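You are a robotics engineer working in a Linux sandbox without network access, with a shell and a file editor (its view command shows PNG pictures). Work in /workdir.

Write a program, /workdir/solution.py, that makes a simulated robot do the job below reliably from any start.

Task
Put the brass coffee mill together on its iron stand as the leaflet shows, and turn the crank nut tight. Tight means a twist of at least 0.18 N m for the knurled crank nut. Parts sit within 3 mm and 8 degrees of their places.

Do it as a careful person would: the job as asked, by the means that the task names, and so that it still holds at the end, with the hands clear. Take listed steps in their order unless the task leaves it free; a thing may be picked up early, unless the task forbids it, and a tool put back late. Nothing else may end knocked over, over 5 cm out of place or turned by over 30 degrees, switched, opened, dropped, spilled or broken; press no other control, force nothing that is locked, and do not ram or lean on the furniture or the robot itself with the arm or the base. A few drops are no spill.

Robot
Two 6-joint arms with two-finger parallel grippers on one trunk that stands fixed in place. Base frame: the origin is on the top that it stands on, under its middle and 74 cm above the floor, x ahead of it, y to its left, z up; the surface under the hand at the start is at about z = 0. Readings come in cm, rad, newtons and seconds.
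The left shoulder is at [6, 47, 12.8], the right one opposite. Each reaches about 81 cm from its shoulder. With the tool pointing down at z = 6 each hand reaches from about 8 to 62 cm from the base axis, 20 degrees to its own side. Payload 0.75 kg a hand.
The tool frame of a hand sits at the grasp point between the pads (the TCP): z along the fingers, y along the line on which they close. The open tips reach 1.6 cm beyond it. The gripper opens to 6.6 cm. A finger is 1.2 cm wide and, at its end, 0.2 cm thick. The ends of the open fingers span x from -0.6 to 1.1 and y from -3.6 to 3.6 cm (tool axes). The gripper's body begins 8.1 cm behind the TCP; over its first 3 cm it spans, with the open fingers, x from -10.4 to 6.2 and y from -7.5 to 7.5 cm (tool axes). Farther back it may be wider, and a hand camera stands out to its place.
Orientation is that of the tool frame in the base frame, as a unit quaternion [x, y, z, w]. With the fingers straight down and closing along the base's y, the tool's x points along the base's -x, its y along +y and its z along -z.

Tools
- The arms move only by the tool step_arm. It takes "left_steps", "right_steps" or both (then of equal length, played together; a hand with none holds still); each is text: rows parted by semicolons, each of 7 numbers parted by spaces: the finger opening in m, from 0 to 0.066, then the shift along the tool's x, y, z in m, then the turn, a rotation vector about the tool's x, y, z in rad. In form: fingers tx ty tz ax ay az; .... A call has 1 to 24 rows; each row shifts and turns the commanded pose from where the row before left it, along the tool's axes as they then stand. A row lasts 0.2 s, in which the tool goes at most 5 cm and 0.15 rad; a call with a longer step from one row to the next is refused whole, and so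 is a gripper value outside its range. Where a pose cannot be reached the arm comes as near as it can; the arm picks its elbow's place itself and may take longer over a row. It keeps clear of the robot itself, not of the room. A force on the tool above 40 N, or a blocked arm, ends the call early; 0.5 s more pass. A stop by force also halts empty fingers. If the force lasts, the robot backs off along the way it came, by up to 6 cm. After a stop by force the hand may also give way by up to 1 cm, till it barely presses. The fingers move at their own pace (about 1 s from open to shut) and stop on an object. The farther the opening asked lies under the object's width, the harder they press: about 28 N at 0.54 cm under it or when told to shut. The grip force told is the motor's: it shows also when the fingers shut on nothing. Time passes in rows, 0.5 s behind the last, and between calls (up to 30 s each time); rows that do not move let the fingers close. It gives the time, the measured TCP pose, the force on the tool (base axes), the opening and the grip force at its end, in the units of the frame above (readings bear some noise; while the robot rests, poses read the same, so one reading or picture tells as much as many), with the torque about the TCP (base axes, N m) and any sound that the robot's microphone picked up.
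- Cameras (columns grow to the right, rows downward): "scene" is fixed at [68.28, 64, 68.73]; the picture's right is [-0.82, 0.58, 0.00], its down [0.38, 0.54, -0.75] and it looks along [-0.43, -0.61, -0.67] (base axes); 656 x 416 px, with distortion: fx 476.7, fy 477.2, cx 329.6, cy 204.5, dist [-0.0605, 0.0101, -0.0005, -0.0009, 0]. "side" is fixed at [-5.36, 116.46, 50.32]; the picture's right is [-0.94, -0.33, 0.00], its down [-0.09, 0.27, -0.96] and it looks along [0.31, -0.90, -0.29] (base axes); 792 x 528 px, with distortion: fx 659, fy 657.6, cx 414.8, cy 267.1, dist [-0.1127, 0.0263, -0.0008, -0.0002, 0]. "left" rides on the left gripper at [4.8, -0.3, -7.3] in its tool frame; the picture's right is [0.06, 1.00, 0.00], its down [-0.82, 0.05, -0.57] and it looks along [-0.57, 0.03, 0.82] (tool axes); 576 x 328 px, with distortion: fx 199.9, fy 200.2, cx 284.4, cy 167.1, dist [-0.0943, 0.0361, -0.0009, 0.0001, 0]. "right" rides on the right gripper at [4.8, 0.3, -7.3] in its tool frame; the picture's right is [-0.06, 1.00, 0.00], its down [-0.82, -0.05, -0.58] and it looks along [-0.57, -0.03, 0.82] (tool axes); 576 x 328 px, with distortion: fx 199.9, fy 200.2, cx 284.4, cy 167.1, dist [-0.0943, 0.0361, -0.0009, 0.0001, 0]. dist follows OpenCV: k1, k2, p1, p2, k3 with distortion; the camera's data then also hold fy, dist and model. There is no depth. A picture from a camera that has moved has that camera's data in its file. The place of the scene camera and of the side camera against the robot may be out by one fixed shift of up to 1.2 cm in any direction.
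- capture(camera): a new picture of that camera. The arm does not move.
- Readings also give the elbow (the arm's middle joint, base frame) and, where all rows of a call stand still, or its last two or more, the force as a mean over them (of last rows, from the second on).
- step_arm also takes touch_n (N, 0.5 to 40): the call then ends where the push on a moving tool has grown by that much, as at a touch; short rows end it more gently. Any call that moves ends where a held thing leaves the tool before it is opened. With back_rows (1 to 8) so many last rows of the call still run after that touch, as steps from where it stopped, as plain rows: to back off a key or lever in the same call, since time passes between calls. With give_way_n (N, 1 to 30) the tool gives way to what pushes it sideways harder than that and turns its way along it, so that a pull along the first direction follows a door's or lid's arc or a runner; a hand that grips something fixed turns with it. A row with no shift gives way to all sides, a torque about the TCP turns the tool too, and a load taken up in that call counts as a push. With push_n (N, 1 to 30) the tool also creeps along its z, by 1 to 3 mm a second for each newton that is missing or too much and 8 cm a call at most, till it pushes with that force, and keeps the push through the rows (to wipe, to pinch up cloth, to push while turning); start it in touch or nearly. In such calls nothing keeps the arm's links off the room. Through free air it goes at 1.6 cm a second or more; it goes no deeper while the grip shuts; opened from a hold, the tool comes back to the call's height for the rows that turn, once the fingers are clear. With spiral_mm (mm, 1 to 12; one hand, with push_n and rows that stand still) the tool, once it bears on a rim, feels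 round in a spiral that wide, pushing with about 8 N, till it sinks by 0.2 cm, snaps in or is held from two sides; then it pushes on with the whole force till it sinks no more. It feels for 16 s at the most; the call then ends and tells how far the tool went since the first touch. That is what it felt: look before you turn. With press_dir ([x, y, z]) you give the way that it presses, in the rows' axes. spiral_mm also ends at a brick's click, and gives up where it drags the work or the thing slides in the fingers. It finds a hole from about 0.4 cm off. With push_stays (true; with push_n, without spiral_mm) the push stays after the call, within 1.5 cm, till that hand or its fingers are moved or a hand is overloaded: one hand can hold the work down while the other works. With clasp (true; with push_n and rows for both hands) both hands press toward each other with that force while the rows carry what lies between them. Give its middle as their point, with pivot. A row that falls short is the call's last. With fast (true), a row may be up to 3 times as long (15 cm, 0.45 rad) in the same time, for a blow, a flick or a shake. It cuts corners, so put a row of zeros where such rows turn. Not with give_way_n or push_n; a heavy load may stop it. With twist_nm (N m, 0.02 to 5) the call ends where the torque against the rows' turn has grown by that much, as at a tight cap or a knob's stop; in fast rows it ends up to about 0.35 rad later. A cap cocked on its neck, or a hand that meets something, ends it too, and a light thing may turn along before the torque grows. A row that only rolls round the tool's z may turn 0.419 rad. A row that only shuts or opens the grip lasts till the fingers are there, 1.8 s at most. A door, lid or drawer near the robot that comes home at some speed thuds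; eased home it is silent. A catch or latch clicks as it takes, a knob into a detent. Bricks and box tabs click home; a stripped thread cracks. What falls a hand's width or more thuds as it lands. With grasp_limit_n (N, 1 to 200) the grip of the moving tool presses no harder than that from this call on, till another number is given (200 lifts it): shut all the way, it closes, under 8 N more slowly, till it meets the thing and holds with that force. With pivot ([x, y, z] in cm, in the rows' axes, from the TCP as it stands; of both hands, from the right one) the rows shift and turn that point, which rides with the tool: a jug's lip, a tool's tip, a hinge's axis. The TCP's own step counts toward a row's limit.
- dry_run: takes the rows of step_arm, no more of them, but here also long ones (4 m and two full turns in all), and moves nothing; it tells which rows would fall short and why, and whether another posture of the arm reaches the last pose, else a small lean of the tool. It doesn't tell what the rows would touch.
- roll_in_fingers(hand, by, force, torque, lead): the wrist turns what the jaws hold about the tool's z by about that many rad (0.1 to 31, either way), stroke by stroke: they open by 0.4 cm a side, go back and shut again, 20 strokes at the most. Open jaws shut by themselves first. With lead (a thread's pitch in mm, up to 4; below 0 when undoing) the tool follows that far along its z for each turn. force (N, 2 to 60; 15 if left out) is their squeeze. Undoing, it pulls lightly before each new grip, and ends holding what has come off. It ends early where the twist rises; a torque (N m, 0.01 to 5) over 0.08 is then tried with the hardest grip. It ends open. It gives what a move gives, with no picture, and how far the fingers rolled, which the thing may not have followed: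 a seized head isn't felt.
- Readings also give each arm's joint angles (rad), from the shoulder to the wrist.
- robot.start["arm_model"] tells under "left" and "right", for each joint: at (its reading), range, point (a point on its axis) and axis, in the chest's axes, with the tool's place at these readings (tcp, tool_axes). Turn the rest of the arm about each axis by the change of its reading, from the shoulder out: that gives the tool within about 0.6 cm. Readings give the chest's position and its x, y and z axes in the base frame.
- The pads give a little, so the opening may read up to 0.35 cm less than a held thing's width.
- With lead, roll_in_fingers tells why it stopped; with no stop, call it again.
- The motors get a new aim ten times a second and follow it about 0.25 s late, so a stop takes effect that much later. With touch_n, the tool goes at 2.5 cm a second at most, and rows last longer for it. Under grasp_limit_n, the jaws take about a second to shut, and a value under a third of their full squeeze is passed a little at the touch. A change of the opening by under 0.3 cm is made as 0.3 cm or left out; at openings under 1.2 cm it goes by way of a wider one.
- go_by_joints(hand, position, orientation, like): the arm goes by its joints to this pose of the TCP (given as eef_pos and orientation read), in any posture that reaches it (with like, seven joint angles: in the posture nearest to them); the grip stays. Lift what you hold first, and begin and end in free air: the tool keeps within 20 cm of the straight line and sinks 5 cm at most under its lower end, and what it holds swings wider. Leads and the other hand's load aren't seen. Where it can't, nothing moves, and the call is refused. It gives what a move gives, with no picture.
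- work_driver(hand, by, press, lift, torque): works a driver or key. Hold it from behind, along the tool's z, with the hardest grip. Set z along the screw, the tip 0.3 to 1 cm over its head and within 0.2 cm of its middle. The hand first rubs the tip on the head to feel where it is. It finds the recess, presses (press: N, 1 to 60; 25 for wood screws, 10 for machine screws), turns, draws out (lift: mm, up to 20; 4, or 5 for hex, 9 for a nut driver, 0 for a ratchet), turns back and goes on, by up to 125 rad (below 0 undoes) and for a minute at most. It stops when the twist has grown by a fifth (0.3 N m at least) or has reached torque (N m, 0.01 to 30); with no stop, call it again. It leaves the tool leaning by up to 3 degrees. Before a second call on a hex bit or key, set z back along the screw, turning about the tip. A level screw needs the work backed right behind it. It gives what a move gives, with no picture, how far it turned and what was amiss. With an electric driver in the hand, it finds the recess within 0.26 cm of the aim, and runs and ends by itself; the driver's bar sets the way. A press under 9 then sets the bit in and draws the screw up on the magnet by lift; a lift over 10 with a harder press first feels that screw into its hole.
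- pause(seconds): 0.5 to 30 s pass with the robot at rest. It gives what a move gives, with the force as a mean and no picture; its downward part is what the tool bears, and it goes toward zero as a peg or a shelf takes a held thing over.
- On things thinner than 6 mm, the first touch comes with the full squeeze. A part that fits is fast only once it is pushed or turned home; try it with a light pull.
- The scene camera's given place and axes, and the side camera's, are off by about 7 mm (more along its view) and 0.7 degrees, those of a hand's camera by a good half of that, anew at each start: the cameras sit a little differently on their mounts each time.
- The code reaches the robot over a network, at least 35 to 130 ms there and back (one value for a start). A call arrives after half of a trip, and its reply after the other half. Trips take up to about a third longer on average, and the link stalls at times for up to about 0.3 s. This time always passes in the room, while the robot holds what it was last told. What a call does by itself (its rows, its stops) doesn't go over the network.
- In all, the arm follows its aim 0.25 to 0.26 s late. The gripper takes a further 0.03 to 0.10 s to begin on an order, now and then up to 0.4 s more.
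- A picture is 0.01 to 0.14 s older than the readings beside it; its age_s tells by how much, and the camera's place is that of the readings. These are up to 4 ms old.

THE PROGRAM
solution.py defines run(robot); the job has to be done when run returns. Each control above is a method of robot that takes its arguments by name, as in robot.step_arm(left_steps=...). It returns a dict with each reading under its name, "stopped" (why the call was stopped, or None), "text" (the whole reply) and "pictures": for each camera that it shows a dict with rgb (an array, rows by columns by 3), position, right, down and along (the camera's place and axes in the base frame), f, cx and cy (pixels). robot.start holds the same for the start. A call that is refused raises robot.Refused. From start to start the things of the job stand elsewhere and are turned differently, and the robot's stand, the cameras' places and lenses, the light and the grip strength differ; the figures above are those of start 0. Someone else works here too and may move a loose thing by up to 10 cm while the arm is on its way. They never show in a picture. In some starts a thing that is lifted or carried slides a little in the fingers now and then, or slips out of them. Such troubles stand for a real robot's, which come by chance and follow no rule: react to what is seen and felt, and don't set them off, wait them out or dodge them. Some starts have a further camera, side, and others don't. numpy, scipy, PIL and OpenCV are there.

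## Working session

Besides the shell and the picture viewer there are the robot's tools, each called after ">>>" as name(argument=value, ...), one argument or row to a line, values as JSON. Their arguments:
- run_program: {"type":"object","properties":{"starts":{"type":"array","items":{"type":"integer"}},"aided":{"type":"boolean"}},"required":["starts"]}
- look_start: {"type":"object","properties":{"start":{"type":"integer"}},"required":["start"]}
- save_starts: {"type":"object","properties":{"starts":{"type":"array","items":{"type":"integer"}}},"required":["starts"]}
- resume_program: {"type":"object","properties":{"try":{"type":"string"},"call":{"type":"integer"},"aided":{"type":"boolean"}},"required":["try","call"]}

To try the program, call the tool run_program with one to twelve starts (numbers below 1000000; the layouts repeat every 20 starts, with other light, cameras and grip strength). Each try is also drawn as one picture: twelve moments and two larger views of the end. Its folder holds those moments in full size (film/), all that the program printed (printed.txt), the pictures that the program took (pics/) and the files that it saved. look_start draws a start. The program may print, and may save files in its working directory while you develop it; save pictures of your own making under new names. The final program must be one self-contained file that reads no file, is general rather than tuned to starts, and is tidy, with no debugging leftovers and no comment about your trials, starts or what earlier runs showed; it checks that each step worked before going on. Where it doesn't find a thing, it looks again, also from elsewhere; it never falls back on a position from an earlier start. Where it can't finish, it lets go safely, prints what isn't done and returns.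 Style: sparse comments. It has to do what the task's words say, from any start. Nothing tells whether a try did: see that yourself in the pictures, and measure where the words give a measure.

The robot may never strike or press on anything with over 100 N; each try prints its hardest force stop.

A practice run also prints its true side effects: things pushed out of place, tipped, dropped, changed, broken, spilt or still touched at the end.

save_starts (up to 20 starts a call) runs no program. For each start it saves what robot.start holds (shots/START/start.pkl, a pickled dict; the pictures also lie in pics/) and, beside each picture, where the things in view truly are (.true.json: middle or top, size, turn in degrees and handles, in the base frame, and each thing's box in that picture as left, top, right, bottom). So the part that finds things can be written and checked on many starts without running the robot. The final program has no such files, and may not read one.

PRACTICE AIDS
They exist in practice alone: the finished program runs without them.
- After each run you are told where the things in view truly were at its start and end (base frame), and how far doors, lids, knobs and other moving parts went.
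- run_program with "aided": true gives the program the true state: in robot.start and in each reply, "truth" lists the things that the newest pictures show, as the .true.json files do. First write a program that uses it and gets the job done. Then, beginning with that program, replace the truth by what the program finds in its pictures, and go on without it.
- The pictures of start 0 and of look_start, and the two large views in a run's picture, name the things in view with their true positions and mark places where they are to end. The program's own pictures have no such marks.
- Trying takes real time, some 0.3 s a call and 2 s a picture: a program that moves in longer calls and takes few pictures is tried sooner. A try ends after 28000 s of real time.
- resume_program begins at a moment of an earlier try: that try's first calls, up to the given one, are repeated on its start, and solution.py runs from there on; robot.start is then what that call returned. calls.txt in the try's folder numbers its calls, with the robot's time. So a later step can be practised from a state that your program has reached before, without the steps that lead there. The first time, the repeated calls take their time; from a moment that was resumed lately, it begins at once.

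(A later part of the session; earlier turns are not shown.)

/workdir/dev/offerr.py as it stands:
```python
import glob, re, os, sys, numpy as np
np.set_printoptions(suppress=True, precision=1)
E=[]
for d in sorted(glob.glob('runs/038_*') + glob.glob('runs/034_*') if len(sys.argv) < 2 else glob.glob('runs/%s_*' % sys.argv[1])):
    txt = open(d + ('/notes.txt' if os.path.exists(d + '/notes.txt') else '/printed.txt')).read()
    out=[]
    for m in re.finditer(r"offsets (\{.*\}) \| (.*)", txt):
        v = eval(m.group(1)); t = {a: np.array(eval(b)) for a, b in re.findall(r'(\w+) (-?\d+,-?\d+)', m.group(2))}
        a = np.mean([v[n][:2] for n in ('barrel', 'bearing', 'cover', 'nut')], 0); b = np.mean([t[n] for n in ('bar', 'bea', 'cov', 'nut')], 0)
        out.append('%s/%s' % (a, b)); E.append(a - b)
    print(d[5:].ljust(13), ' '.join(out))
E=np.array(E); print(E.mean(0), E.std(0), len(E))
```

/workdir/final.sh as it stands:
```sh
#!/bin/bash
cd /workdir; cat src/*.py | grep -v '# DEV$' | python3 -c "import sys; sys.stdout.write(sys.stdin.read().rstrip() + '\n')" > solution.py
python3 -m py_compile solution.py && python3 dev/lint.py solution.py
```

>>> run_program(
  starts=[113,116,103,22,23,31,34,37,9,107],
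  aided=true,
)

```text
start 113: the program ran to its end; ended at 1092 s after 1018 calls; force stops 0; side effects: none; picture: runs/040_start113/film.png
truly, at the start (base frame, cm): iron mill stand middle [34.0, -8.0, 3.0], turned -90.0 degrees; brass grounds cup middle [34.1, 5.9, 3.6], turned -36.0 degrees; brass burr housing middle [29.0, 15.0, 2.5], turned -90.0 degrees; steel burr spindle middle [44.0, -21.0, 8.4], turned -90.0 degrees; steel ring burr middle [20.6, -11.8, 1.9], turned 29.0 degrees; engraved hopper barrel middle [42.8, 6.5, 4.7], turned 178.0 degrees; spoked spindle bearing middle [47.3, 18.4, 2.6], turned -123.0 degrees; domed mill cover middle [31.2, -21.0, 2.1], turned -16.0 degrees; brass mill crank middle [42.6, -28.1, 2.9], turned -55.0 degrees; knurled crank nut middle [46.1, -0.9, 2.1], turned 168.0 degrees; white prep board middle [37.0, -8.0, 1.3], turned -90.0 degrees; coffee mill leaflet middle [62.8, -8.0, 13.3], turned -90.0 degrees; oblong dish middle [36.0, -51.0, 1.0], turned -90.0 degrees; olive soap middle [44.0, -51.0, 1.4], turned -90.0 degrees
truly, at the end (base frame, cm): iron mill stand middle [34.0, -8.0, 3.0], turned -90.0 degrees; brass grounds cup middle [34.0, -8.1, 5.0], turned -27.0 degrees; brass burr housing middle [34.0, -8.2, 7.9], turned -109.0 degrees; steel burr spindle middle [33.9, -8.1, 13.6], turned -120.0 degrees; steel ring burr middle [34.0, -8.1, 9.4], turned -55.0 degrees; engraved hopper barrel middle [34.0, -8.1, 12.7], turned -155.0 degrees; spoked spindle bearing middle [33.9, -8.1, 17.0], turned -176.0 degrees; domed mill cover middle [34.0, -8.0, 17.4], turned -6.0 degrees; brass mill crank middle [30.5, -6.9, 20.2], turned 161.0 degrees; knurled crank nut middle [33.9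, -8.1, 20.5], turned -127.0 degrees; oblong dish middle [36.0, -51.0, 1.0], turned -90.0 degrees; olive soap middle [44.0, -51.0, 1.4], turned -90.0 degrees; white prep board middle [37.0, -8.0, 1.3], turned -90.0 degrees
The mill is put together and its nut is tight.
END calls 1018 pics 227 cpu 91 sta[34.0, -8.0, 3.0] cov[34.0, -8.0, 17.4] nut[33.9, -8.1, 20.5]

start 116: the program ran to its end; ended at 854 s after 824 calls; force stops 0; side effects: none; picture: runs/040_start116/film.png
truly, at the start (base frame, cm): iron mill stand middle [21.3, -6.2, 3.0], turned -10.0 degrees; brass grounds cup middle [15.4, 6.5, 3.6], turned -40.0 degrees; brass burr housing middle [20.9, 18.9, 2.5], turned 5.0 degrees; steel burr spindle middle [34.0, -21.0, 8.4], turned -90.0 degrees; steel ring burr middle [19.0, -21.0, 2.4], turned -90.0 degrees; engraved hopper barrel middle [34.2, -4.2, 4.7], turned -69.0 degrees; spoked spindle bearing middle [32.3, 21.3, 2.6], turned -78.0 degrees; domed mill cover middle [43.1, -33.4, 1.7], turned 76.0 degrees; brass mill crank middle [24.6, -23.1, 2.9], turned -96.0 degrees; knurled crank nut middle [30.7, 7.7, 2.1], turned 88.0 degrees; white prep board middle [27.0, -8.0, 1.3], turned -90.0 degrees; coffee mill leaflet middle [52.8, -8.0, 13.3], turned -90.0 degrees; olive soap middle [34.0, -51.0, 1.4], turned -90.0 degrees; oblong dish middle [26.0, -51.0, 1.0], turned -90.0 degrees
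truly, at the end (base frame, cm): iron mill stand middle [21.3, -6.2, 3.0], turned -10.0 degrees; brass grounds cup middle [21.3, -6.3, 5.0], turned -31.0 degrees; brass burr housing middle [21.4, -6.3, 7.9], turned -28.0 degrees; steel burr spindle middle [21.3, -6.3, 13.6], turned 146.0 degrees; steel ring burr middle [21.4, -6.3, 9.4], turned -37.0 degrees; engraved hopper barrel middle [21.4, -6.3, 12.7], turned -66.0 degrees; spoked spindle bearing middle [21.3, -6.3, 17.0], turned -126.0 degrees; domed mill cover middle [21.4, -6.2, 17.4], turned 107.0 degrees; brass mill crank middle [18.0, -4.9, 20.2], turned 157.0 degrees; knurled crank nut middle [21.3, -6.3, 20.5], turned 92.0 degrees; oblong dish middle [26.0, -51.0, 1.0], turned -90.0 degrees; olive soap middle [34.0, -51.0, 1.4], turned -90.0 degrees; white prep board middle [27.0, -8.0, 1.3], turned -90.0 degrees; checked napkin middle [52.3, -50.9, 2.9], its own corners [[54.6, -51.9, 0.1], [50.4, -63.5, 0.1], [56.9, -53.1, 0.8], [51.5, -37.6, 0.1]], 17% lying open
The mill is put together and its nut is tight.
END calls 824 pics 182 cpu 89 sta[21.3, -6.2, 3.0] cov[21.4, -6.2, 17.4] nut[21.3, -6.3, 20.5]

start 103: the program ran to its end; ended at 1102 s after 1049 calls; force stops 0; side effects: none; picture: runs/040_start103/film.png
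truly, at the start (base frame, cm): iron mill stand middle [29.0, -3.0, 3.0], turned -90.0 degrees; brass grounds cup middle [21.7, 12.3, 3.6], turned -41.0 degrees; brass burr housing middle [24.0, 20.0, 2.5], turned -90.0 degrees; steel burr spindle middle [39.0, -16.0, 8.4], turned -90.0 degrees; steel ring burr middle [18.7, -8.8, 2.4], turned -43.0 degrees; engraved hopper barrel middle [42.4, -3.8, 4.7], turned -88.0 degrees; spoked spindle bearing middle [37.4, 20.6, 2.6], turned -54.0 degrees; domed mill cover middle [24.0, -26.0, 2.1], turned -90.0 degrees; brass mill crank middle [38.6, -24.5, 2.9], turned 0.0 degrees; knurled crank nut middle [34.1, -11.7, 2.1], turned -105.0 degrees; white prep board middle [32.0, -3.0, 1.3], turned -90.0 degrees; coffee mill leaflet middle [58.3, -4.5, 13.3], turned -90.0 degrees; oblong dish middle [31.0, -46.0, 1.0], turned -90.0 degrees; olive soap middle [39.0, -46.0, 1.4], turned -90.0 degrees; checked napkin middle [57.3, -45.9, 2.9], its own corners [[59.6, -46.9, 0.1], [55.4, -58.5, 0.1], [61.9, -48.1, 0.8], [56.5, -32.6, 0.1]], 17% lying open
truly, at the end (base frame, cm): iron mill stand middle [29.0, -3.0, 3.0], turned -90.0 degrees; brass grounds cup middle [29.1, -3.1, 5.0], turned -56.0 degrees; brass burr housing middle [29.1, -3.1, 7.9], turned -100.0 degrees; steel burr spindle middle [29.0, -3.1, 13.6], turned 70.0 degrees; steel ring burr middle [29.1, -3.1, 9.4], turned -50.0 degrees; engraved hopper barrel middle [29.1, -3.1, 12.7], turned -75.0 degrees; spoked spindle bearing middle [29.0, -3.0, 17.0], turned -75.0 degrees; domed mill cover middle [29.1, -3.0, 17.5], turned -77.0 degrees; brass mill crank middle [25.4, -2.5, 20.2], turned 172.0 degrees; knurled crank nut middle [29.0, -3.0, 20.5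], turned 166.0 degrees; oblong dish middle [31.0, -46.0, 1.0], turned -90.0 degrees; olive soap middle [39.0, -46.0, 1.4], turned -90.0 degrees; white prep board middle [32.0, -3.0, 1.3], turned -90.0 degrees; checked napkin middle [57.3, -45.9, 2.9], its own corners [[59.6, -46.9, 0.1], [55.4, -58.5, 0.1], [61.9, -48.1, 0.8], [56.5, -32.6, 0.1]], 17% lying open
Setback: the nut has fallen
The mill is put together and its nut is tight.
END calls 1049 pics 218 cpu 126 sta[29.0, -3.0, 3.0] cov[29.1, -3.0, 17.5] nut[29.0, -3.0, 20.5]

start 22: the program ran to its end; ended at 1015 s after 958 calls; force stops 0; side effects: none; picture: runs/040_start22/film.png
truly, at the start (base frame, cm): iron mill stand middle [34.0, -8.0, 3.0], turned -90.0 degrees; brass grounds cup middle [34.1, 7.4, 3.6], turned -51.0 degrees; brass burr housing middle [29.0, 15.0, 2.5], turned -90.0 degrees; steel burr spindle middle [44.0, -21.0, 8.4], turned -90.0 degrees; steel ring burr middle [21.1, -1.4, 2.1], turned 142.0 degrees; engraved hopper barrel middle [46.7, 0.5, 4.7], turned -47.0 degrees; spoked spindle bearing middle [40.6, 23.2, 2.2], turned 6.0 degrees; domed mill cover middle [29.0, -31.0, 2.1], turned -90.0 degrees; brass mill crank middle [42.2, -28.4, 2.9], turned 65.0 degrees; knurled crank nut middle [47.3, -6.0, 2.1], turned -174.0 degrees; white prep board middle [37.0, -8.0, 1.3], turned -90.0 degrees; coffee mill leaflet middle [62.8, -8.0, 13.3], turned -90.0 degrees; oblong dish middle [36.0, -51.0, 1.0], turned -90.0 degrees; olive soap middle [44.0, -51.0, 1.4], turned -90.0 degrees; checked napkin middle [62.3, -50.9, 2.9], its own corners [[64.6, -51.9, 0.1], [60.4, -63.5, 0.1], [66.9, -53.1, 0.8], [61.5, -37.6, 0.1]], 17% lying open
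truly, at the end (base frame, cm): iron mill stand middle [34.0, -8.0, 3.0], turned -90.0 degrees; brass grounds cup middle [34.0, -8.1, 5.0], turned -64.0 degrees; brass burr housing middle [34.0, -8.2, 7.9], turned -95.0 degrees; steel burr spindle middle [34.0, -8.1, 13.6], turned 53.0 degrees; steel ring burr middle [34.0, -8.1, 9.4], turned 57.0 degrees; engraved hopper barrel middle [34.0, -8.0, 12.7], turned -39.0 degrees; spoked spindle bearing middle [34.0, -8.0, 17.1], turned -120.0 degrees; domed mill cover middle [33.9, -8.0, 17.5], turned -70.0 degrees; brass mill crank middle [30.7, -6.5, 20.2], turned 154.0 degrees; knurled crank nut middle [34.0, -8.0, 20.5], turned 77.0 degrees; oblong dish middle [36.0, -51.0, 1.0], turned -90.0 degrees; olive soap middle [44.0, -51.0, 1.4], turned -90.0 degrees; white prep board middle [37.0, -8.0, 1.3], turned -90.0 degrees
Setback: the cup is not where it was
Setback: the nut has fallen
The mill is put together and its nut is tight.
END calls 958 pics 207 cpu 109 sta[34.0, -8.0, 3.0] cov[33.9, -8.0, 17.5] nut[34.0, -8.0, 20.5]

start 23: the program ran to its end; ended at 921 s after 829 calls; force stops 0; side effects: none; picture: runs/040_start23/film.png
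truly, at the start (base frame, cm): iron mill stand middle [29.0, -3.0, 3.0], turned -90.0 degrees; brass grounds cup middle [21.7, 12.3, 3.6], turned -41.0 degrees; brass burr housing middle [24.0, 20.0, 2.5], turned -90.0 degrees; steel burr spindle middle [39.0, -16.0, 8.4], turned -90.0 degrees; steel ring burr middle [18.7, -8.8, 2.4], turned -43.0 degrees; engraved hopper barrel middle [42.4, -3.8, 4.7], turned -88.0 degrees; spoked spindle bearing middle [37.4, 20.6, 2.6], turned -54.0 degrees; domed mill cover middle [24.0, -26.0, 2.1], turned -90.0 degrees; brass mill crank middle [38.6, -24.5, 2.9], turned 0.0 degrees; knurled crank nut middle [34.1, -11.7, 2.1], turned -104.0 degrees; white prep board middle [32.0, -3.0, 1.3], turned -90.0 degrees; coffee mill leaflet middle [58.3, -4.5, 13.3], turned -90.0 degrees; olive soap middle [39.0, -46.0, 1.4], turned -90.0 degrees; oblong dish middle [31.0, -46.0, 1.0], turned -90.0 degrees
truly, at the end (base frame, cm): iron mill stand middle [29.0, -3.0, 3.0], turned -90.0 degrees; brass grounds cup middle [29.1, -3.0, 5.0], turned -63.0 degrees; brass burr housing middle [29.1, -3.1, 7.9], turned -104.0 degrees; steel burr spindle middle [29.0, -3.1, 13.7], turned 68.0 degrees; steel ring burr middle [29.1, -3.0, 9.4], turned -51.0 degrees; engraved hopper barrel middle [29.0, -3.0, 12.7], turned -82.0 degrees; spoked spindle bearing middle [29.0, -3.1, 17.0], turned -90.0 degrees; domed mill cover middle [29.0, -3.1, 17.5], turned -80.0 degrees; brass mill crank middle [25.4, -2.4, 20.2], turned 170.0 degrees; knurled crank nut middle [28.9, -3.1, 20.5], turned -163.0 degrees; oblong dish middle [31.0, -46.0, 1.0], turned -90.0 degrees; olive soap middle [39.0, -46.0, 1.4], turned -90.0 degrees; white prep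 board middle [32.0, -3.0, 1.3], turned -90.0 degrees; checked napkin middle [57.3, -45.9, 2.9], its own corners [[59.7, -46.9, 0.1], [55.4, -58.5, 0.1], [61.9, -48.1, 0.8], [56.5, -32.6, 0.1]], 17% lying open
The mill is put together and its nut is tight.
END calls 829 pics 194 cpu 107 sta[29.0, -3.0, 3.0] cov[29.0, -3.1, 17.5] nut[28.9, -3.1, 20.5]

start 31: the program ran to its end; ended at 934 s after 905 calls; force stops 0; side effects: none; picture: runs/040_start31/film.png
truly, at the start (base frame, cm): iron mill stand middle [17.3, 2.3, 3.0], turned 12.0 degrees; brass grounds cup middle [14.0, 15.0, 3.6], turned -90.0 degrees; brass burr housing middle [14.0, 25.0, 2.5], turned -90.0 degrees; steel burr spindle middle [29.0, -11.0, 8.4], turned -90.0 degrees; steel ring burr middle [5.5, 10.2, 1.9], turned -29.0 degrees; engraved hopper barrel middle [21.7, 17.0, 4.7], turned 36.0 degrees; spoked spindle bearing middle [24.2, 33.0, 2.2], turned -16.0 degrees; domed mill cover middle [37.8, -24.5, 1.8], turned -64.0 degrees; brass mill crank middle [20.1, -10.0, 2.9], turned 3.0 degrees; knurled crank nut middle [31.6, 7.7, 2.1], turned 16.0 degrees; checked napkin middle [47.3, -40.9, 2.9], its own corners [[49.7, -41.9, 0.1], [45.4, -53.5, 0.1], [51.9, -43.1, 0.8], [46.5, -27.6, 0.1]], 17% lying open; olive soap middle [29.0, -41.0, 1.4], turned -90.0 degrees; oblong dish middle [21.0, -41.0, 1.0], turned -90.0 degrees; coffee mill leaflet middle [47.8, 2.0, 13.3], turned -90.0 degrees; white prep board middle [22.0, 2.0, 1.3], turned -90.0 degrees
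truly, at the end (base frame, cm): iron mill stand middle [17.3, 2.3, 3.0], turned 13.0 degrees; brass grounds cup middle [17.4, 2.3, 5.0], turned -74.0 degrees; brass burr housing middle [17.4, 2.4, 7.9], turned -94.0 degrees; steel burr spindle middle [17.4, 2.4, 13.6], turned 45.0 degrees; steel ring burr middle [17.4, 2.4, 9.4], turned 46.0 degrees; engraved hopper barrel middle [17.4, 2.4, 12.7], turned 15.0 degrees; spoked spindle bearing middle [17.4, 2.4, 17.0], turned -172.0 degrees; domed mill cover middle [17.4, 2.4, 17.4], turned -18.0 degrees; brass mill crank middle [15.4, -0.6, 20.2], turned -124.0 degrees; knurled crank nut middle [17.4, 2.3, 20.5], turned -71.0 degrees; oblong dish middle [21.0, -41.0, 1.0], turned -90.0 degrees; olive soap middle [29.0, -41.0, 1.4], turned -90.0 degrees; checked napkin middle [47.3, -40.9, 2.9], its own corners [[49.7, -41.9, 0.1], [45.4, -53.5, 0.1], [51.9, -43.1, 0.8], [46.5, -27.6, 0.1]], 17% lying open; white prep board middle [22.0, 2.0, 1.3], turned -90.0 degrees
The mill is put together and its nut is tight.
END calls 905 pics 208 cpu 96 sta[17.3, 2.3, 3.0] cov[17.4, 2.4, 17.4] nut[17.4, 2.3, 20.5]

start 34: the program ran to its end; ended at 850 s after 761 calls; force stops 0; side effects: none; picture: runs/040_start34/film.png
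truly, at the start (base frame, cm): iron mill stand middle [19.0, -8.9, 3.0], turned 170.0 degrees; brass grounds cup middle [14.1, 12.0, 3.6], turned -139.0 degrees; brass burr housing middle [14.0, 20.0, 2.5], turned -90.0 degrees; steel burr spindle middle [29.0, -16.0, 8.4], turned -90.0 degrees; steel ring burr middle [4.6, -8.9, 1.2], turned 97.0 degrees; engraved hopper barrel middle [31.8, -6.2, 4.7], turned -89.0 degrees; spoked spindle bearing middle [25.7, 29.9, 1.4], turned -122.0 degrees; domed mill cover middle [35.0, -31.4, 2.1], turned 122.0 degrees; brass mill crank middle [18.9, -22.0, 2.9], turned -17.0 degrees; knurled crank nut middle [27.8, 5.6, 2.1], turned -99.0 degrees; coffee mill leaflet middle [47.8, -3.0, 13.3], turned -90.0 degrees; white prep board middle [22.0, -3.0, 1.3], turned -90.0 degrees; olive soap middle [29.0, -46.0, 1.4], turned -90.0 degrees; checked napkin middle [47.3, -45.9, 2.9], its own corners [[49.6, -46.9, 0.1], [45.4, -58.5, 0.1], [51.9, -48.1, 0.8], [46.5, -32.6, 0.1]], 17% lying open; oblong dish middle [21.0, -46.0, 1.0], turned -90.0 degrees
truly, at the end (base frame, cm): iron mill stand middle [19.0, -8.9, 3.0], turned 170.0 degrees; brass grounds cup middle [19.0, -8.9, 5.0], turned -152.0 degrees; brass burr housing middle [19.1, -9.0, 7.9], turned -117.0 degrees; steel burr spindle middle [19.0, -8.9, 13.7], turned 131.0 degrees; steel ring burr middle [19.1, -8.9, 9.4], turned 38.0 degrees; engraved hopper barrel middle [19.0, -8.9, 12.7], turned -85.0 degrees; spoked spindle bearing middle [19.0, -8.9, 17.0], turned 135.0 degrees; domed mill cover middle [19.0, -9.0, 17.4], turned 158.0 degrees; brass mill crank middle [16.1, -6.7, 20.2], turned 142.0 degrees; knurled crank nut middle [18.9, -8.9, 20.5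], turned -95.0 degrees; oblong dish middle [21.0, -46.0, 1.0], turned -90.0 degrees; olive soap middle [29.0, -46.0, 1.4], turned -90.0 degrees; checked napkin middle [47.3, -45.9, 2.9], its own corners [[49.6, -46.9, 0.1], [45.4, -58.5, 0.1], [51.9, -48.1, 0.8], [46.5, -32.6, 0.1]], 17% lying open; white prep board middle [22.0, -3.0, 1.3], turned -90.0 degrees
The mill is put together and its nut is tight.
END calls 761 pics 179 cpu 109 sta[19.0, -8.9, 3.0] cov[19.0, -9.0, 17.4] nut[18.9, -8.9, 20.5]

start 37: the program ran to its end; ended at 1037 s after 906 calls; force stops 0; side effects: none; picture: runs/040_start37/film.png
truly, at the start (base frame, cm): iron mill stand middle [29.0, 2.0, 3.0], turned -90.0 degrees; brass grounds cup middle [32.5, 31.2, 3.6], turned -180.0 degrees; brass burr housing middle [24.0, 25.0, 2.5], turned -90.0 degrees; steel burr spindle middle [39.0, -11.0, 8.4], turned -90.0 degrees; steel ring burr middle [18.0, -2.2, 2.4], turned -150.0 degrees; engraved hopper barrel middle [40.2, 11.1, 4.7], turned -54.0 degrees; spoked spindle bearing middle [44.6, 28.1, 2.6], turned 111.0 degrees; domed mill cover middle [26.7, -21.1, 2.1], turned 139.0 degrees; brass mill crank middle [43.0, 1.4, 2.9], turned 61.0 degrees; knurled crank nut middle [45.6, -10.2, 2.1], turned -177.0 degrees; white prep board middle [32.0, 2.0, 1.3], turned -90.0 degrees; coffee mill leaflet middle [58.1, -0.1, 13.3], turned -90.0 degrees; olive soap middle [39.0, -41.0, 1.4], turned -90.0 degrees; oblong dish middle [31.0, -41.0, 1.0], turned -90.0 degrees
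truly, at the end (base frame, cm): iron mill stand middle [29.0, 2.0, 3.0], turned -90.0 degrees; brass grounds cup middle [29.1, 1.9, 5.0], turned 153.0 degrees; brass burr housing middle [29.1, 2.0, 7.9], turned -83.0 degrees; steel burr spindle middle [29.1, 1.9, 13.6], turned 35.0 degrees; steel ring burr middle [29.1, 2.0, 9.4], turned 167.0 degrees; engraved hopper barrel middle [29.1, 2.0, 12.7], turned -79.0 degrees; spoked spindle bearing middle [29.1, 1.9, 17.0], turned 64.0 degrees; domed mill cover middle [29.1, 2.0, 17.4], turned 130.0 degrees; brass mill crank middle [26.6, -0.6, 20.2], turned -134.0 degrees; knurled crank nut middle [29.1, 1.9, 20.5], turned 174.0 degrees; oblong dish middle [31.0, -41.0, 1.0], turned -90.0 degrees; olive soap middle [39.0, -41.0, 1.4], turned -90.0 degrees; checked napkin middle [57.3, -40.9, 2.9], its own corners [[59.6, -41.9, 0.1], [55.4, -53.5, 0.1], [61.9, -43.1, 0.8], [56.5, -27.6, 0.1]], 17% lying open; white prep board middle [32.0, 2.0, 1.3], turned -90.0 degrees
Setback: the ring is not where it was
The mill is put together and its nut is tight.
END calls 906 pics 195 cpu 102 sta[29.0, 2.0, 3.0] cov[29.1, 2.0, 17.4] nut[29.1, 1.9, 20.5]

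start 9: the program ran to its end; ended at 990 s after 954 calls; force stops 0; side effects: none; picture: runs/040_start9/film.png
truly, at the start (base frame, cm): iron mill stand middle [34.0, -3.0, 3.0], turned -90.0 degrees; brass grounds cup middle [26.5, 11.8, 3.6], turned -73.0 degrees; brass burr housing middle [29.0, 20.0, 2.5], turned -90.0 degrees; steel burr spindle middle [44.0, -16.0, 8.4], turned -90.0 degrees; steel ring burr middle [23.1, -2.4, 2.4], turned 36.0 degrees; engraved hopper barrel middle [41.2, 12.4, 4.7], turned -172.0 degrees; spoked spindle bearing middle [41.5, 29.9, 1.4], turned -55.0 degrees; domed mill cover middle [31.4, -22.2, 2.1], turned -128.0 degrees; brass mill crank middle [45.4, -23.3, 2.9], turned 2.0 degrees; knurled crank nut middle [42.9, 2.7, 2.1], turned 156.0 degrees; white prep board middle [37.0, -3.0, 1.3], turned -90.0 degrees; coffee mill leaflet middle [63.2, -3.9, 13.3], turned -90.0 degrees
truly, at the end (base frame, cm): iron mill stand middle [34.0, -3.0, 3.0], turned -90.0 degrees; brass grounds cup middle [34.0, -3.1, 5.0], turned -89.0 degrees; brass burr housing middle [34.1, -3.1, 7.9], turned -125.0 degrees; steel burr spindle middle [34.1, -3.1, 13.6], turned -8.0 degrees; steel ring burr middle [34.1, -3.1, 9.4], turned 23.0 degrees; engraved hopper barrel middle [34.1, -3.1, 12.7], turned -165.0 degrees; spoked spindle bearing middle [34.1, -3.1, 17.0], turned -128.0 degrees; domed mill cover middle [34.2, -3.1, 17.4], turned -123.0 degrees; brass mill crank middle [30.5, -3.3, 20.2], turned -177.0 degrees; knurled crank nut middle [34.1, -3.1, 20.5], turned 22.0 degrees; oblong dish middle [36.0, -46.0, 1.0], turned -90.0 degrees; olive soap middle [44.0, -46.0, 1.4], turned -90.0 degrees
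The mill is put together and its nut is tight.
END calls 954 pics 190 cpu 77 sta[34.0, -3.0, 3.0] cov[34.2, -3.1, 17.4] nut[34.1, -3.1, 20.5]

start 107: the program ran to its end; ended at 922 s after 871 calls; force stops 0; side effects: none; picture: runs/040_start107/film.png
truly, at the start (base frame, cm): iron mill stand middle [34.0, -8.0, 3.0], turned -90.0 degrees; brass grounds cup middle [34.5, 21.9, 3.6], turned -81.0 degrees; brass burr housing middle [29.0, 15.0, 2.5], turned -90.0 degrees; steel burr spindle middle [44.0, -21.0, 8.4], turned -90.0 degrees; steel ring burr middle [24.2, -13.3, 2.4], turned -9.0 degrees; engraved hopper barrel middle [42.4, 12.1, 4.7], turned 176.0 degrees; spoked spindle bearing middle [44.1, 20.3, 2.6], turned -73.0 degrees; domed mill cover middle [32.8, -24.2, 2.1], turned -83.0 degrees; brass mill crank middle [43.7, -11.4, 2.9], turned 89.0 degrees; knurled crank nut middle [38.5, 1.2, 2.1], turned -104.0 degrees; white prep board middle [37.0, -8.0, 1.3], turned -90.0 degrees; coffee mill leaflet middle [63.3, -8.4, 13.3], turned -90.0 degrees; oblong dish middle [36.0, -51.0, 1.0], turned -90.0 degrees; olive soap middle [44.0, -51.0, 1.4], turned -90.0 degrees
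truly, at the end (base frame, cm): iron mill stand middle [34.0, -8.0, 3.0], turned -90.0 degrees; brass grounds cup middle [34.1, -8.0, 5.0], turned -90.0 degrees; brass burr housing middle [34.1, -8.1, 7.9], turned -120.0 degrees; steel burr spindle middle [34.1, -8.1, 13.6], turned 58.0 degrees; steel ring burr middle [34.2, -8.1, 9.4], turned -57.0 degrees; engraved hopper barrel middle [34.1, -8.1, 12.7], turned -176.0 degrees; spoked spindle bearing middle [34.1, -8.1, 17.0], turned -136.0 degrees; domed mill cover middle [34.1, -8.2, 17.4], turned -76.0 degrees; brass mill crank middle [30.7, -6.9, 20.2], turned 160.0 degrees; knurled crank nut middle [34.1, -8.1, 20.5], turned -148.0 degrees; oblong dish middle [36.0, -51.0, 1.0], turned -90.0 degrees; olive soap middle [44.0, -51.0, 1.4], turned -90.0 degrees; white prep board middle [37.0, -8.0, 1.3], turned -90.0 degrees
The mill is put together and its nut is tight.
END calls 871 pics 187 cpu 83 sta[34.0, -8.0, 3.0] cov[34.1, -8.2, 17.4] nut[34.1, -8.1, 20.5]
```

```bash
cd /workdir && python3 dev/offerr.py 040 && python3 dev/drift.py 040 | cut -c1-14,130- ; for s in 103 22; do echo "== $s"; n=$(grep -n "CHECKPOINT nut" runs/040_start$s/notes.txt | head -1 | cut -d: -f1); sed -n "$n,+42p" runs/040_start$s/notes.txt | cut -c1-230; done
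```

```text
040_start103  [-0.5 -1.5]/[ 0.2 -1.8] [-0.4 -0.5]/[ 0.5 -0.2]
040_start107  [1.  0.1]/[ 1.  -1.2] [ 0.7 -0.9]/[ 1.  -1.2]
040_start113  [-0.7 -0.9]/[-0.5 -1.5] [-0.8 -0.6]/[-0.5 -0.8]
040_start116  [-0.2 -0.6]/[ 0.5 -0.8]
040_start22   [-1.2 -0.4]/[-1. -1.] [-0.6 -0.6]/[-0.2  0. ]
040_start23   [-0.6 -0.9]/[ 0.  -0.8] [-0.6 -0.8]/[-0.2 -0.8]
040_start31   [ 1.2 -0.4]/[1.8 0.2] [ 0.9 -0.7]/[1.2 0.2] [ 0.6 -0.4]/[1.  0.8]
040_start34   [-0.1 -0.5]/[-0.2 -0.2]
040_start37   [0.9 0.1]/[ 2.2 -0.2] [-0.   0.1]/[ 1.  -0.5]
040_start9    [ 0.5 -0.8]/[ 1.2 -1.2] [ 0.  -0.4]/[ 1.2 -1. ]
[-0.5  0.1] [0.4 0.6] 19
040_start103  -2      |e 1,-1 1,-1 1,0     
040_start107  2       |e 1,-1 2,-1 1,-2    
040_start113  -1      |e 0,-2 0,-1 0,0     
040_start116  0       |e 1,-1 1,-1 1,0     
040_start22   1,-1    |e 0,-2 0,-1 -1,0    
040_start23           |e 1,-1 1,0 0,-1     
040_start31           |e 1,1 1,1 1,1       
040_start34           |e 1,-1 1,0 0,-1     
040_start37           |e 1,0 1,0 1,0       
040_start9    -2      |e 1,-1 1,-1 2,-1    
== 103
[560] CHECKPOINT nut t 523 cpu 82
[560] grip nut right lean 10/10 cost 2.3 [ 0.86  0.38  1.74  0.09  0.87 -0.39]
[562] sight nut [-0.01  0.22 -0.18] tilt 0 score 0.68 like 0.28
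[564] sight nut [-0.04  0.07  0.09] tilt 0 score 0.71 like 0.31
[565] grasp miss [ 0.07 -0.08  0.1 ]
[567]   STOPPED stopped in row 4 (right hand): the held thing left the tool
[567] setback
[569] CHECKPOINT nut t 535 cpu 83
[571] map nut 0.29 t80 e1.1
[573] map nut 0.45 t83 e1.1
[575] map nut 0.51 t84 e1.1
[578] map nut 0.67 t92 e1.0
[584] verdict nut 89:t1,y-0(0.74) 50:t174,y-12(0.55) 44:t63,y-91(0.61) 43:t136,y102(0.56) 42:t58,y-172(0.62) | true [33.7, -11.7, 2.1] t0 y-96
[584] grip nut right lean 10/10 cost 2.1 [ 0.85  0.39  1.73  0.13  0.9  -0.56]
[587] sight nut [-0.12 -0.03 -0.23] tilt 6 score 0.66 like 0.26
[589] sight nut [ 0.02 -0.    0.1 ] tilt 5 score 0.74 like 0.34
[601] grasp miss [-0.19  0.26  0.07]
[604] held nut 2.45 [ 0.    0.76 -0.2 ] tilt 5 score 0.49 | true [31.3, -10.8, 5.1] t2 y-91
[607] gauge nut crank [-2.4  -3.33  2.43] t2.1 true [-2.37 -3.46  2.21] t4/6 [[62, 10, 45], [64, 59, 49]] 
[610] gauge nut crank [ 0.2 -0.1  2.2] t1.3 true [ 0.21 -0.09  1.9 ] t2/6 [[50, 26, 49], [64, 65, 45]] 
[616] gauge nut crank [-0.01 -0.11  0.84] t0.2 true [ 0.1  -0.01  0.58] t1/6 [[57, 27, 53], [64, 62, 49]] 
[632] lowered to 19.34 of 19.00
[634] gauge nut crank [ 0.09 -0.19  0.12] t1.6 true [ 0.29 -0.03 -0.09] t1/6 [[59, 20, 54], [65, 61, 47]] 
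[636] gauge nut crank [ 0.14 -0.19  0.11] t1.6 true [ 0.3  -0.03 -0.1 ] t1/6 [[59, 20, 53], [65, 64, 46]] 
[641] gauge nut crank [0.23 0.02 0.68] t0.6 true [0.21 0.2  0.48] t1/6 [[53, 24, 49], [64, 65, 53]] 
[646] gauge nut crank [0.05 0.03 0.75] t0.4 true [0.12 0.29 0.49] t1/6 [[55, 30, 51], [64, 63, 58]] 
[662] lowered to 19.38 of 19.00
[664] gauge nut crank [ 0.02 -0.    0.13] t4.0 true [ 0.1   0.12 -0.11] t4/6 [[57, 30, 52], [64, 66, 54]] 
[666] gauge nut crank [ 0.02 -0.03  0.13] t4.4 true [ 0.1   0.12 -0.11] t4/6 [[56, 30, 52], [63, 66, 56]] 
[674] gauge nut crank [ 0.14 -0.03  0.63] t0.4 true [0.11 0.19 0.39] t1/6 [[54, 30, 50], [65, 65, 53]] 
[693] lowered to 19.14 of 19.00
[695] gauge nut crank [-0.06 -0.21 -0.14] t1.7 true [-0.11 -0.15 -0.48] t2/7 [[62, 35, 51], [63, 62, 58]] 
[699] gauge nut crank [-0.1  -0.17  0.16] t2.9 true [ 0.   -0.11 -0.21] t1/7 [[66, 15, 63], [63, 65, 71]] 
[699] CHECKPOINT tighten t 677 cpu 119
[699] post right 0 -0.1 -2.1 turn 90 cost 4.2
[705] approach [ 0.   -0.01  0.2 ] 0.63 0.60
[710] nut [30.09 -3.13 20.49] 0.65 [-0.03 -0.02  0.09] 2.41 | n-c -156 cr 61 t7 [29.2, -2.8, 21.1]
[711] stroke 112 total 112 twist -0.02 friction 0.10 proof 0.00 2.34 
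[715] nut [30.08 -3.33 20.47] 0.72 [-0.05  0.12  0.11] 2.48 | n-c -157 cr -57 t6 [29.1, -3.0, 21.1]
[716] stroke 112 total 223 twist 0.00 friction 0.08 proof 0.00 2.48 
[722] nut [29.87 -3.31 20.46] 0.71 [-0.02  0.14 -0.24] 2.3 | n-c -158 cr -168 t6 [28.9, -3.0, 21.1]
[723] stroke 112 total 335 twist 0.04 friction 0.08 proof 0.00 2.3 
[729] nut [29.85 -3.24 20.45] 0.68 [-0.05  0.08  0.24] 2.48 | n-c 115 cr 167 t6 [28.9, -2.9, 21.1]
== 22
[566] CHECKPOINT nut t 527 cpu 79
[566] grip nut right lean 20/20 cost 2.8 [ 0.65  0.87  0.88  0.38  1.32 -1.32]
[570] sight nut [-0.41  0.01 -0.4 ] tilt 0 score 0.77 like 0.37
[572] sight nut [-0.06  0.16 -0.03] tilt 1 score 0.79 like 0.39
[581] grasp miss [ 0.12  0.02 -0.14]
[584] held nut 2.4 [-0.07 -0.14  0.07] tilt 3 score 0.69 | true [47.2, -6.4, 4.9] t2 y-174
[585]   STOPPED stopped in row 9 (right hand): the held thing left the tool
[585]   TEXT ['heard: thud']
[585] setback
[587] CHECKPOINT nut t 554 cpu 79
[589] map nut 0.35 t93 e0.5
[591] map nut 0.58 e0.5
[598] verdict nut 99:t0,y84(0.85) 61:t179,y-5(0.62) 58:t174,y-154(0.61) 58:t100,y-69(0.56) 48:t171,y101(0.60) | true [49.5, -12.8, 2.1] t0 y-166
[598] grip nut right lean 10/10 cost 0.4 [ 0.68  0.72  1.15 -0.07  1.15  0.62]
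[600] sight nut [-0.    0.06 -0.08] tilt 3 score 0.82 like 0.42
[602] sight nut [-0.05  0.12 -0.05] tilt 2 score 0.77 like 0.37
[604] grasp miss [ 0.02  0.02 -0.07]
[607] held nut 2.48 [-0.05  0.05  0.04] tilt 2 score 0.63 | true [49.2, -12.9, 5.2] t2 y-166
[610] gauge nut crank [-2.46 -3.11  3.11] t2.5 true [-2.58 -3.22  3.27] t1/6 [[75, 0, 60], [58, 57, 46]] 
[613] gauge nut crank [-0.08 -0.39  2.31] t0.8 true [-0.11 -0.34  2.37] t1/6 [[63, 47, 63], [58, 59, 52]] 
[617] gauge nut crank [ 0.05 -0.05  0.77] t0.4 true [-0.03 -0.04  0.77] t3/6 [[66, 35, 62], [59, 57, 53]] 
[632] lowered to 19.11 of 19.00
[634] gauge nut crank [-0.11 -0.02 -0.18] t1.6 true [-0.04 -0.06 -0.15] t1/7 [[71, 57, 63], [58, 60, 47]] 
[638] gauge nut crank [-0.07 -0.04  0.13] t3.2 true [-0.12 -0.07  0.17] t1/6 [[72, 72, 69], [59, 59, 66]] 
[638] CHECKPOINT tighten t 626 cpu 102
[638] post right 0 0.0 -2.1 turn 90 cost 3.3
[645] approach [-0.06  0.33 -0.16] 0.70 0.71
[651] nut [34.51 -7.96 20.14] 0.72 [-0.1  -0.12  0.06] 2.48 | n-c -136 cr 19 t6 [34.0, -7.8, 21.1]
[652] stroke 120 total 120 twist -0.05 friction 0.10 proof 0.00 2.46 
[659] nut [34.47 -8.02 20.15] 0.81 [0.08 0.   0.19] 2.33 | n-c -140 cr -100 t6 [34.0, -7.9, 21.1]
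[660] stroke 120 total 240 twist 0.03 friction 0.10 proof 0.00 2.33 
[666] nut [34.41 -7.97 20.12] 0.81 [-0.04  0.04 -0.06] 2.49 | n-c 162 cr -161 t7 [33.9, -7.8, 21.1]
[667] stroke 120 total 360 twist -0.00 friction 0.10 proof 0.00 2.48 
[674] nut [34.32 -8.   20.11] 0.77 [ 0.04 -0.07 -0.04] 2.5 | n-c 79 cr 159 t8 [33.9, -7.8, 21.1]
[675] stroke 120 total 480 twist 0.03 friction 0.10 proof 0.00 2.49 
[682] nut [34.43 -7.87 20.05] 0.77 [0.12 0.05 0.15] 2.33 | n-c -38 cr 158 t8 [33.9, -7.8, 21.0]
[683] stroke 120 total 600 twist 0.01 friction 0.10 proof 0.00 2.33 
[689] nut [34.38 -7.88 20.01] 0.79 [ 0.02 -0.03 -0.12] 2.48 | n-c -159 cr 161 t9 [33.9, -7.7, 21.0]
[690] stroke 120 total 719 twist -0.00 friction 0.10 proof 0.00 2.48 
[696] nut [34.41 -7.88 20.03] 0.77 [ 0.03  0.09 -0.16] 2.48 | n-c 83 cr 159 t9 [33.9, -7.7, 21.0]
[697] stroke 120 total 839 twist 0.00 friction 0.10 proof 0.00 2.44 
[701] nut [34.36 -7.81 20.02] 0.79 [ 0.15  0.05 -0.17] 2.33 | n-c -37 cr 158 t9 [33.9, -7.7, 20.9]
[702] stroke 120 total 959 twist 0.02 friction 0.10 proof 0.00 2.33 
```

```bash
cd /workdir && ./final.sh && cp solution.py dev/final_041.py && rm -rf dev/src_041 && cp -r src dev/src_041 && md5sum solution.py && awk 'length > 120' solution.py | wc -l && diff dev/final_039.py solution.py; grep -nE "DEV|note\(|overlay|truth|pickle|open\(" solution.py | head
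```

```text
undefined []
2085 lines
1e7e36f6cfc591f4024da76502840623  solution.py
0
1314c1314,1315
<                 noise = np.diag([0.02] * 3 + [0.002] * 3) ** 2
---
>                 noise, ray = np.diag([0.02] * 3 + [0.002] * 3) ** 2, (T - view.T)[:3, 3]
>                 noise[:3, :3] += 0.012 ** 2 * np.outer(ray, ray)
1460,1461c1461,1462
<     def watch(self, eye, height, busy):
<         """Sends the free hand to look at the tower, clear of these postures of the other; says whether it could."""
---
>     def watch(self, eye, height, busy, anew=False):
>         """Sends the free hand to look at the tower, clear of these postures of the other; anew, from elsewhere."""
1469c1470,1471
<             options.append((cost + min(1, 10 * norm(q - eye.q)), q))
---
>             moved = norm((eye.camera(q) - eye.camera(eye.q))[:2, 3])
>             options.append((cost + (0.5 * max(0, 8 - moved) if anew else min(1, 10 * norm(q - eye.q))), q))
1477c1479
<                 return True
---
>                 return
1479d1480
<         return False
1481c1482
<     def surround(self, height):
---
>     def surround(self, height, anew=False):
1484c1485
<             self.watch(eye, height, [eye.other.q])
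---
>             self.watch(eye, height, [eye.other.q], anew)
1718a1720,1722
>             if attempt == 3:
>                 self.scout.watch(arm.other, STEPS[arm.part].watch_height, self.postures(arm, arm.part, arm.hold), True)
>                 gauge.doubt = 0.5
1982,1983c1986,1990
<             self.scout.surround(11)
<             offsets = stack_offsets(room, [eye.look() for eye in room.arms])
---
>             views = []
>             for anew in (False, True):
>                 self.scout.surround(11, anew)
>                 views += [eye.look() for eye in room.arms]
>             offsets = stack_offsets(room, views)
1985c1992
<             if norm(aside) < 0.12 + 0.02 * tries or tries == 3:
---
>             if norm(aside) < 0.09 + 0.02 * tries or tries == 3:
```

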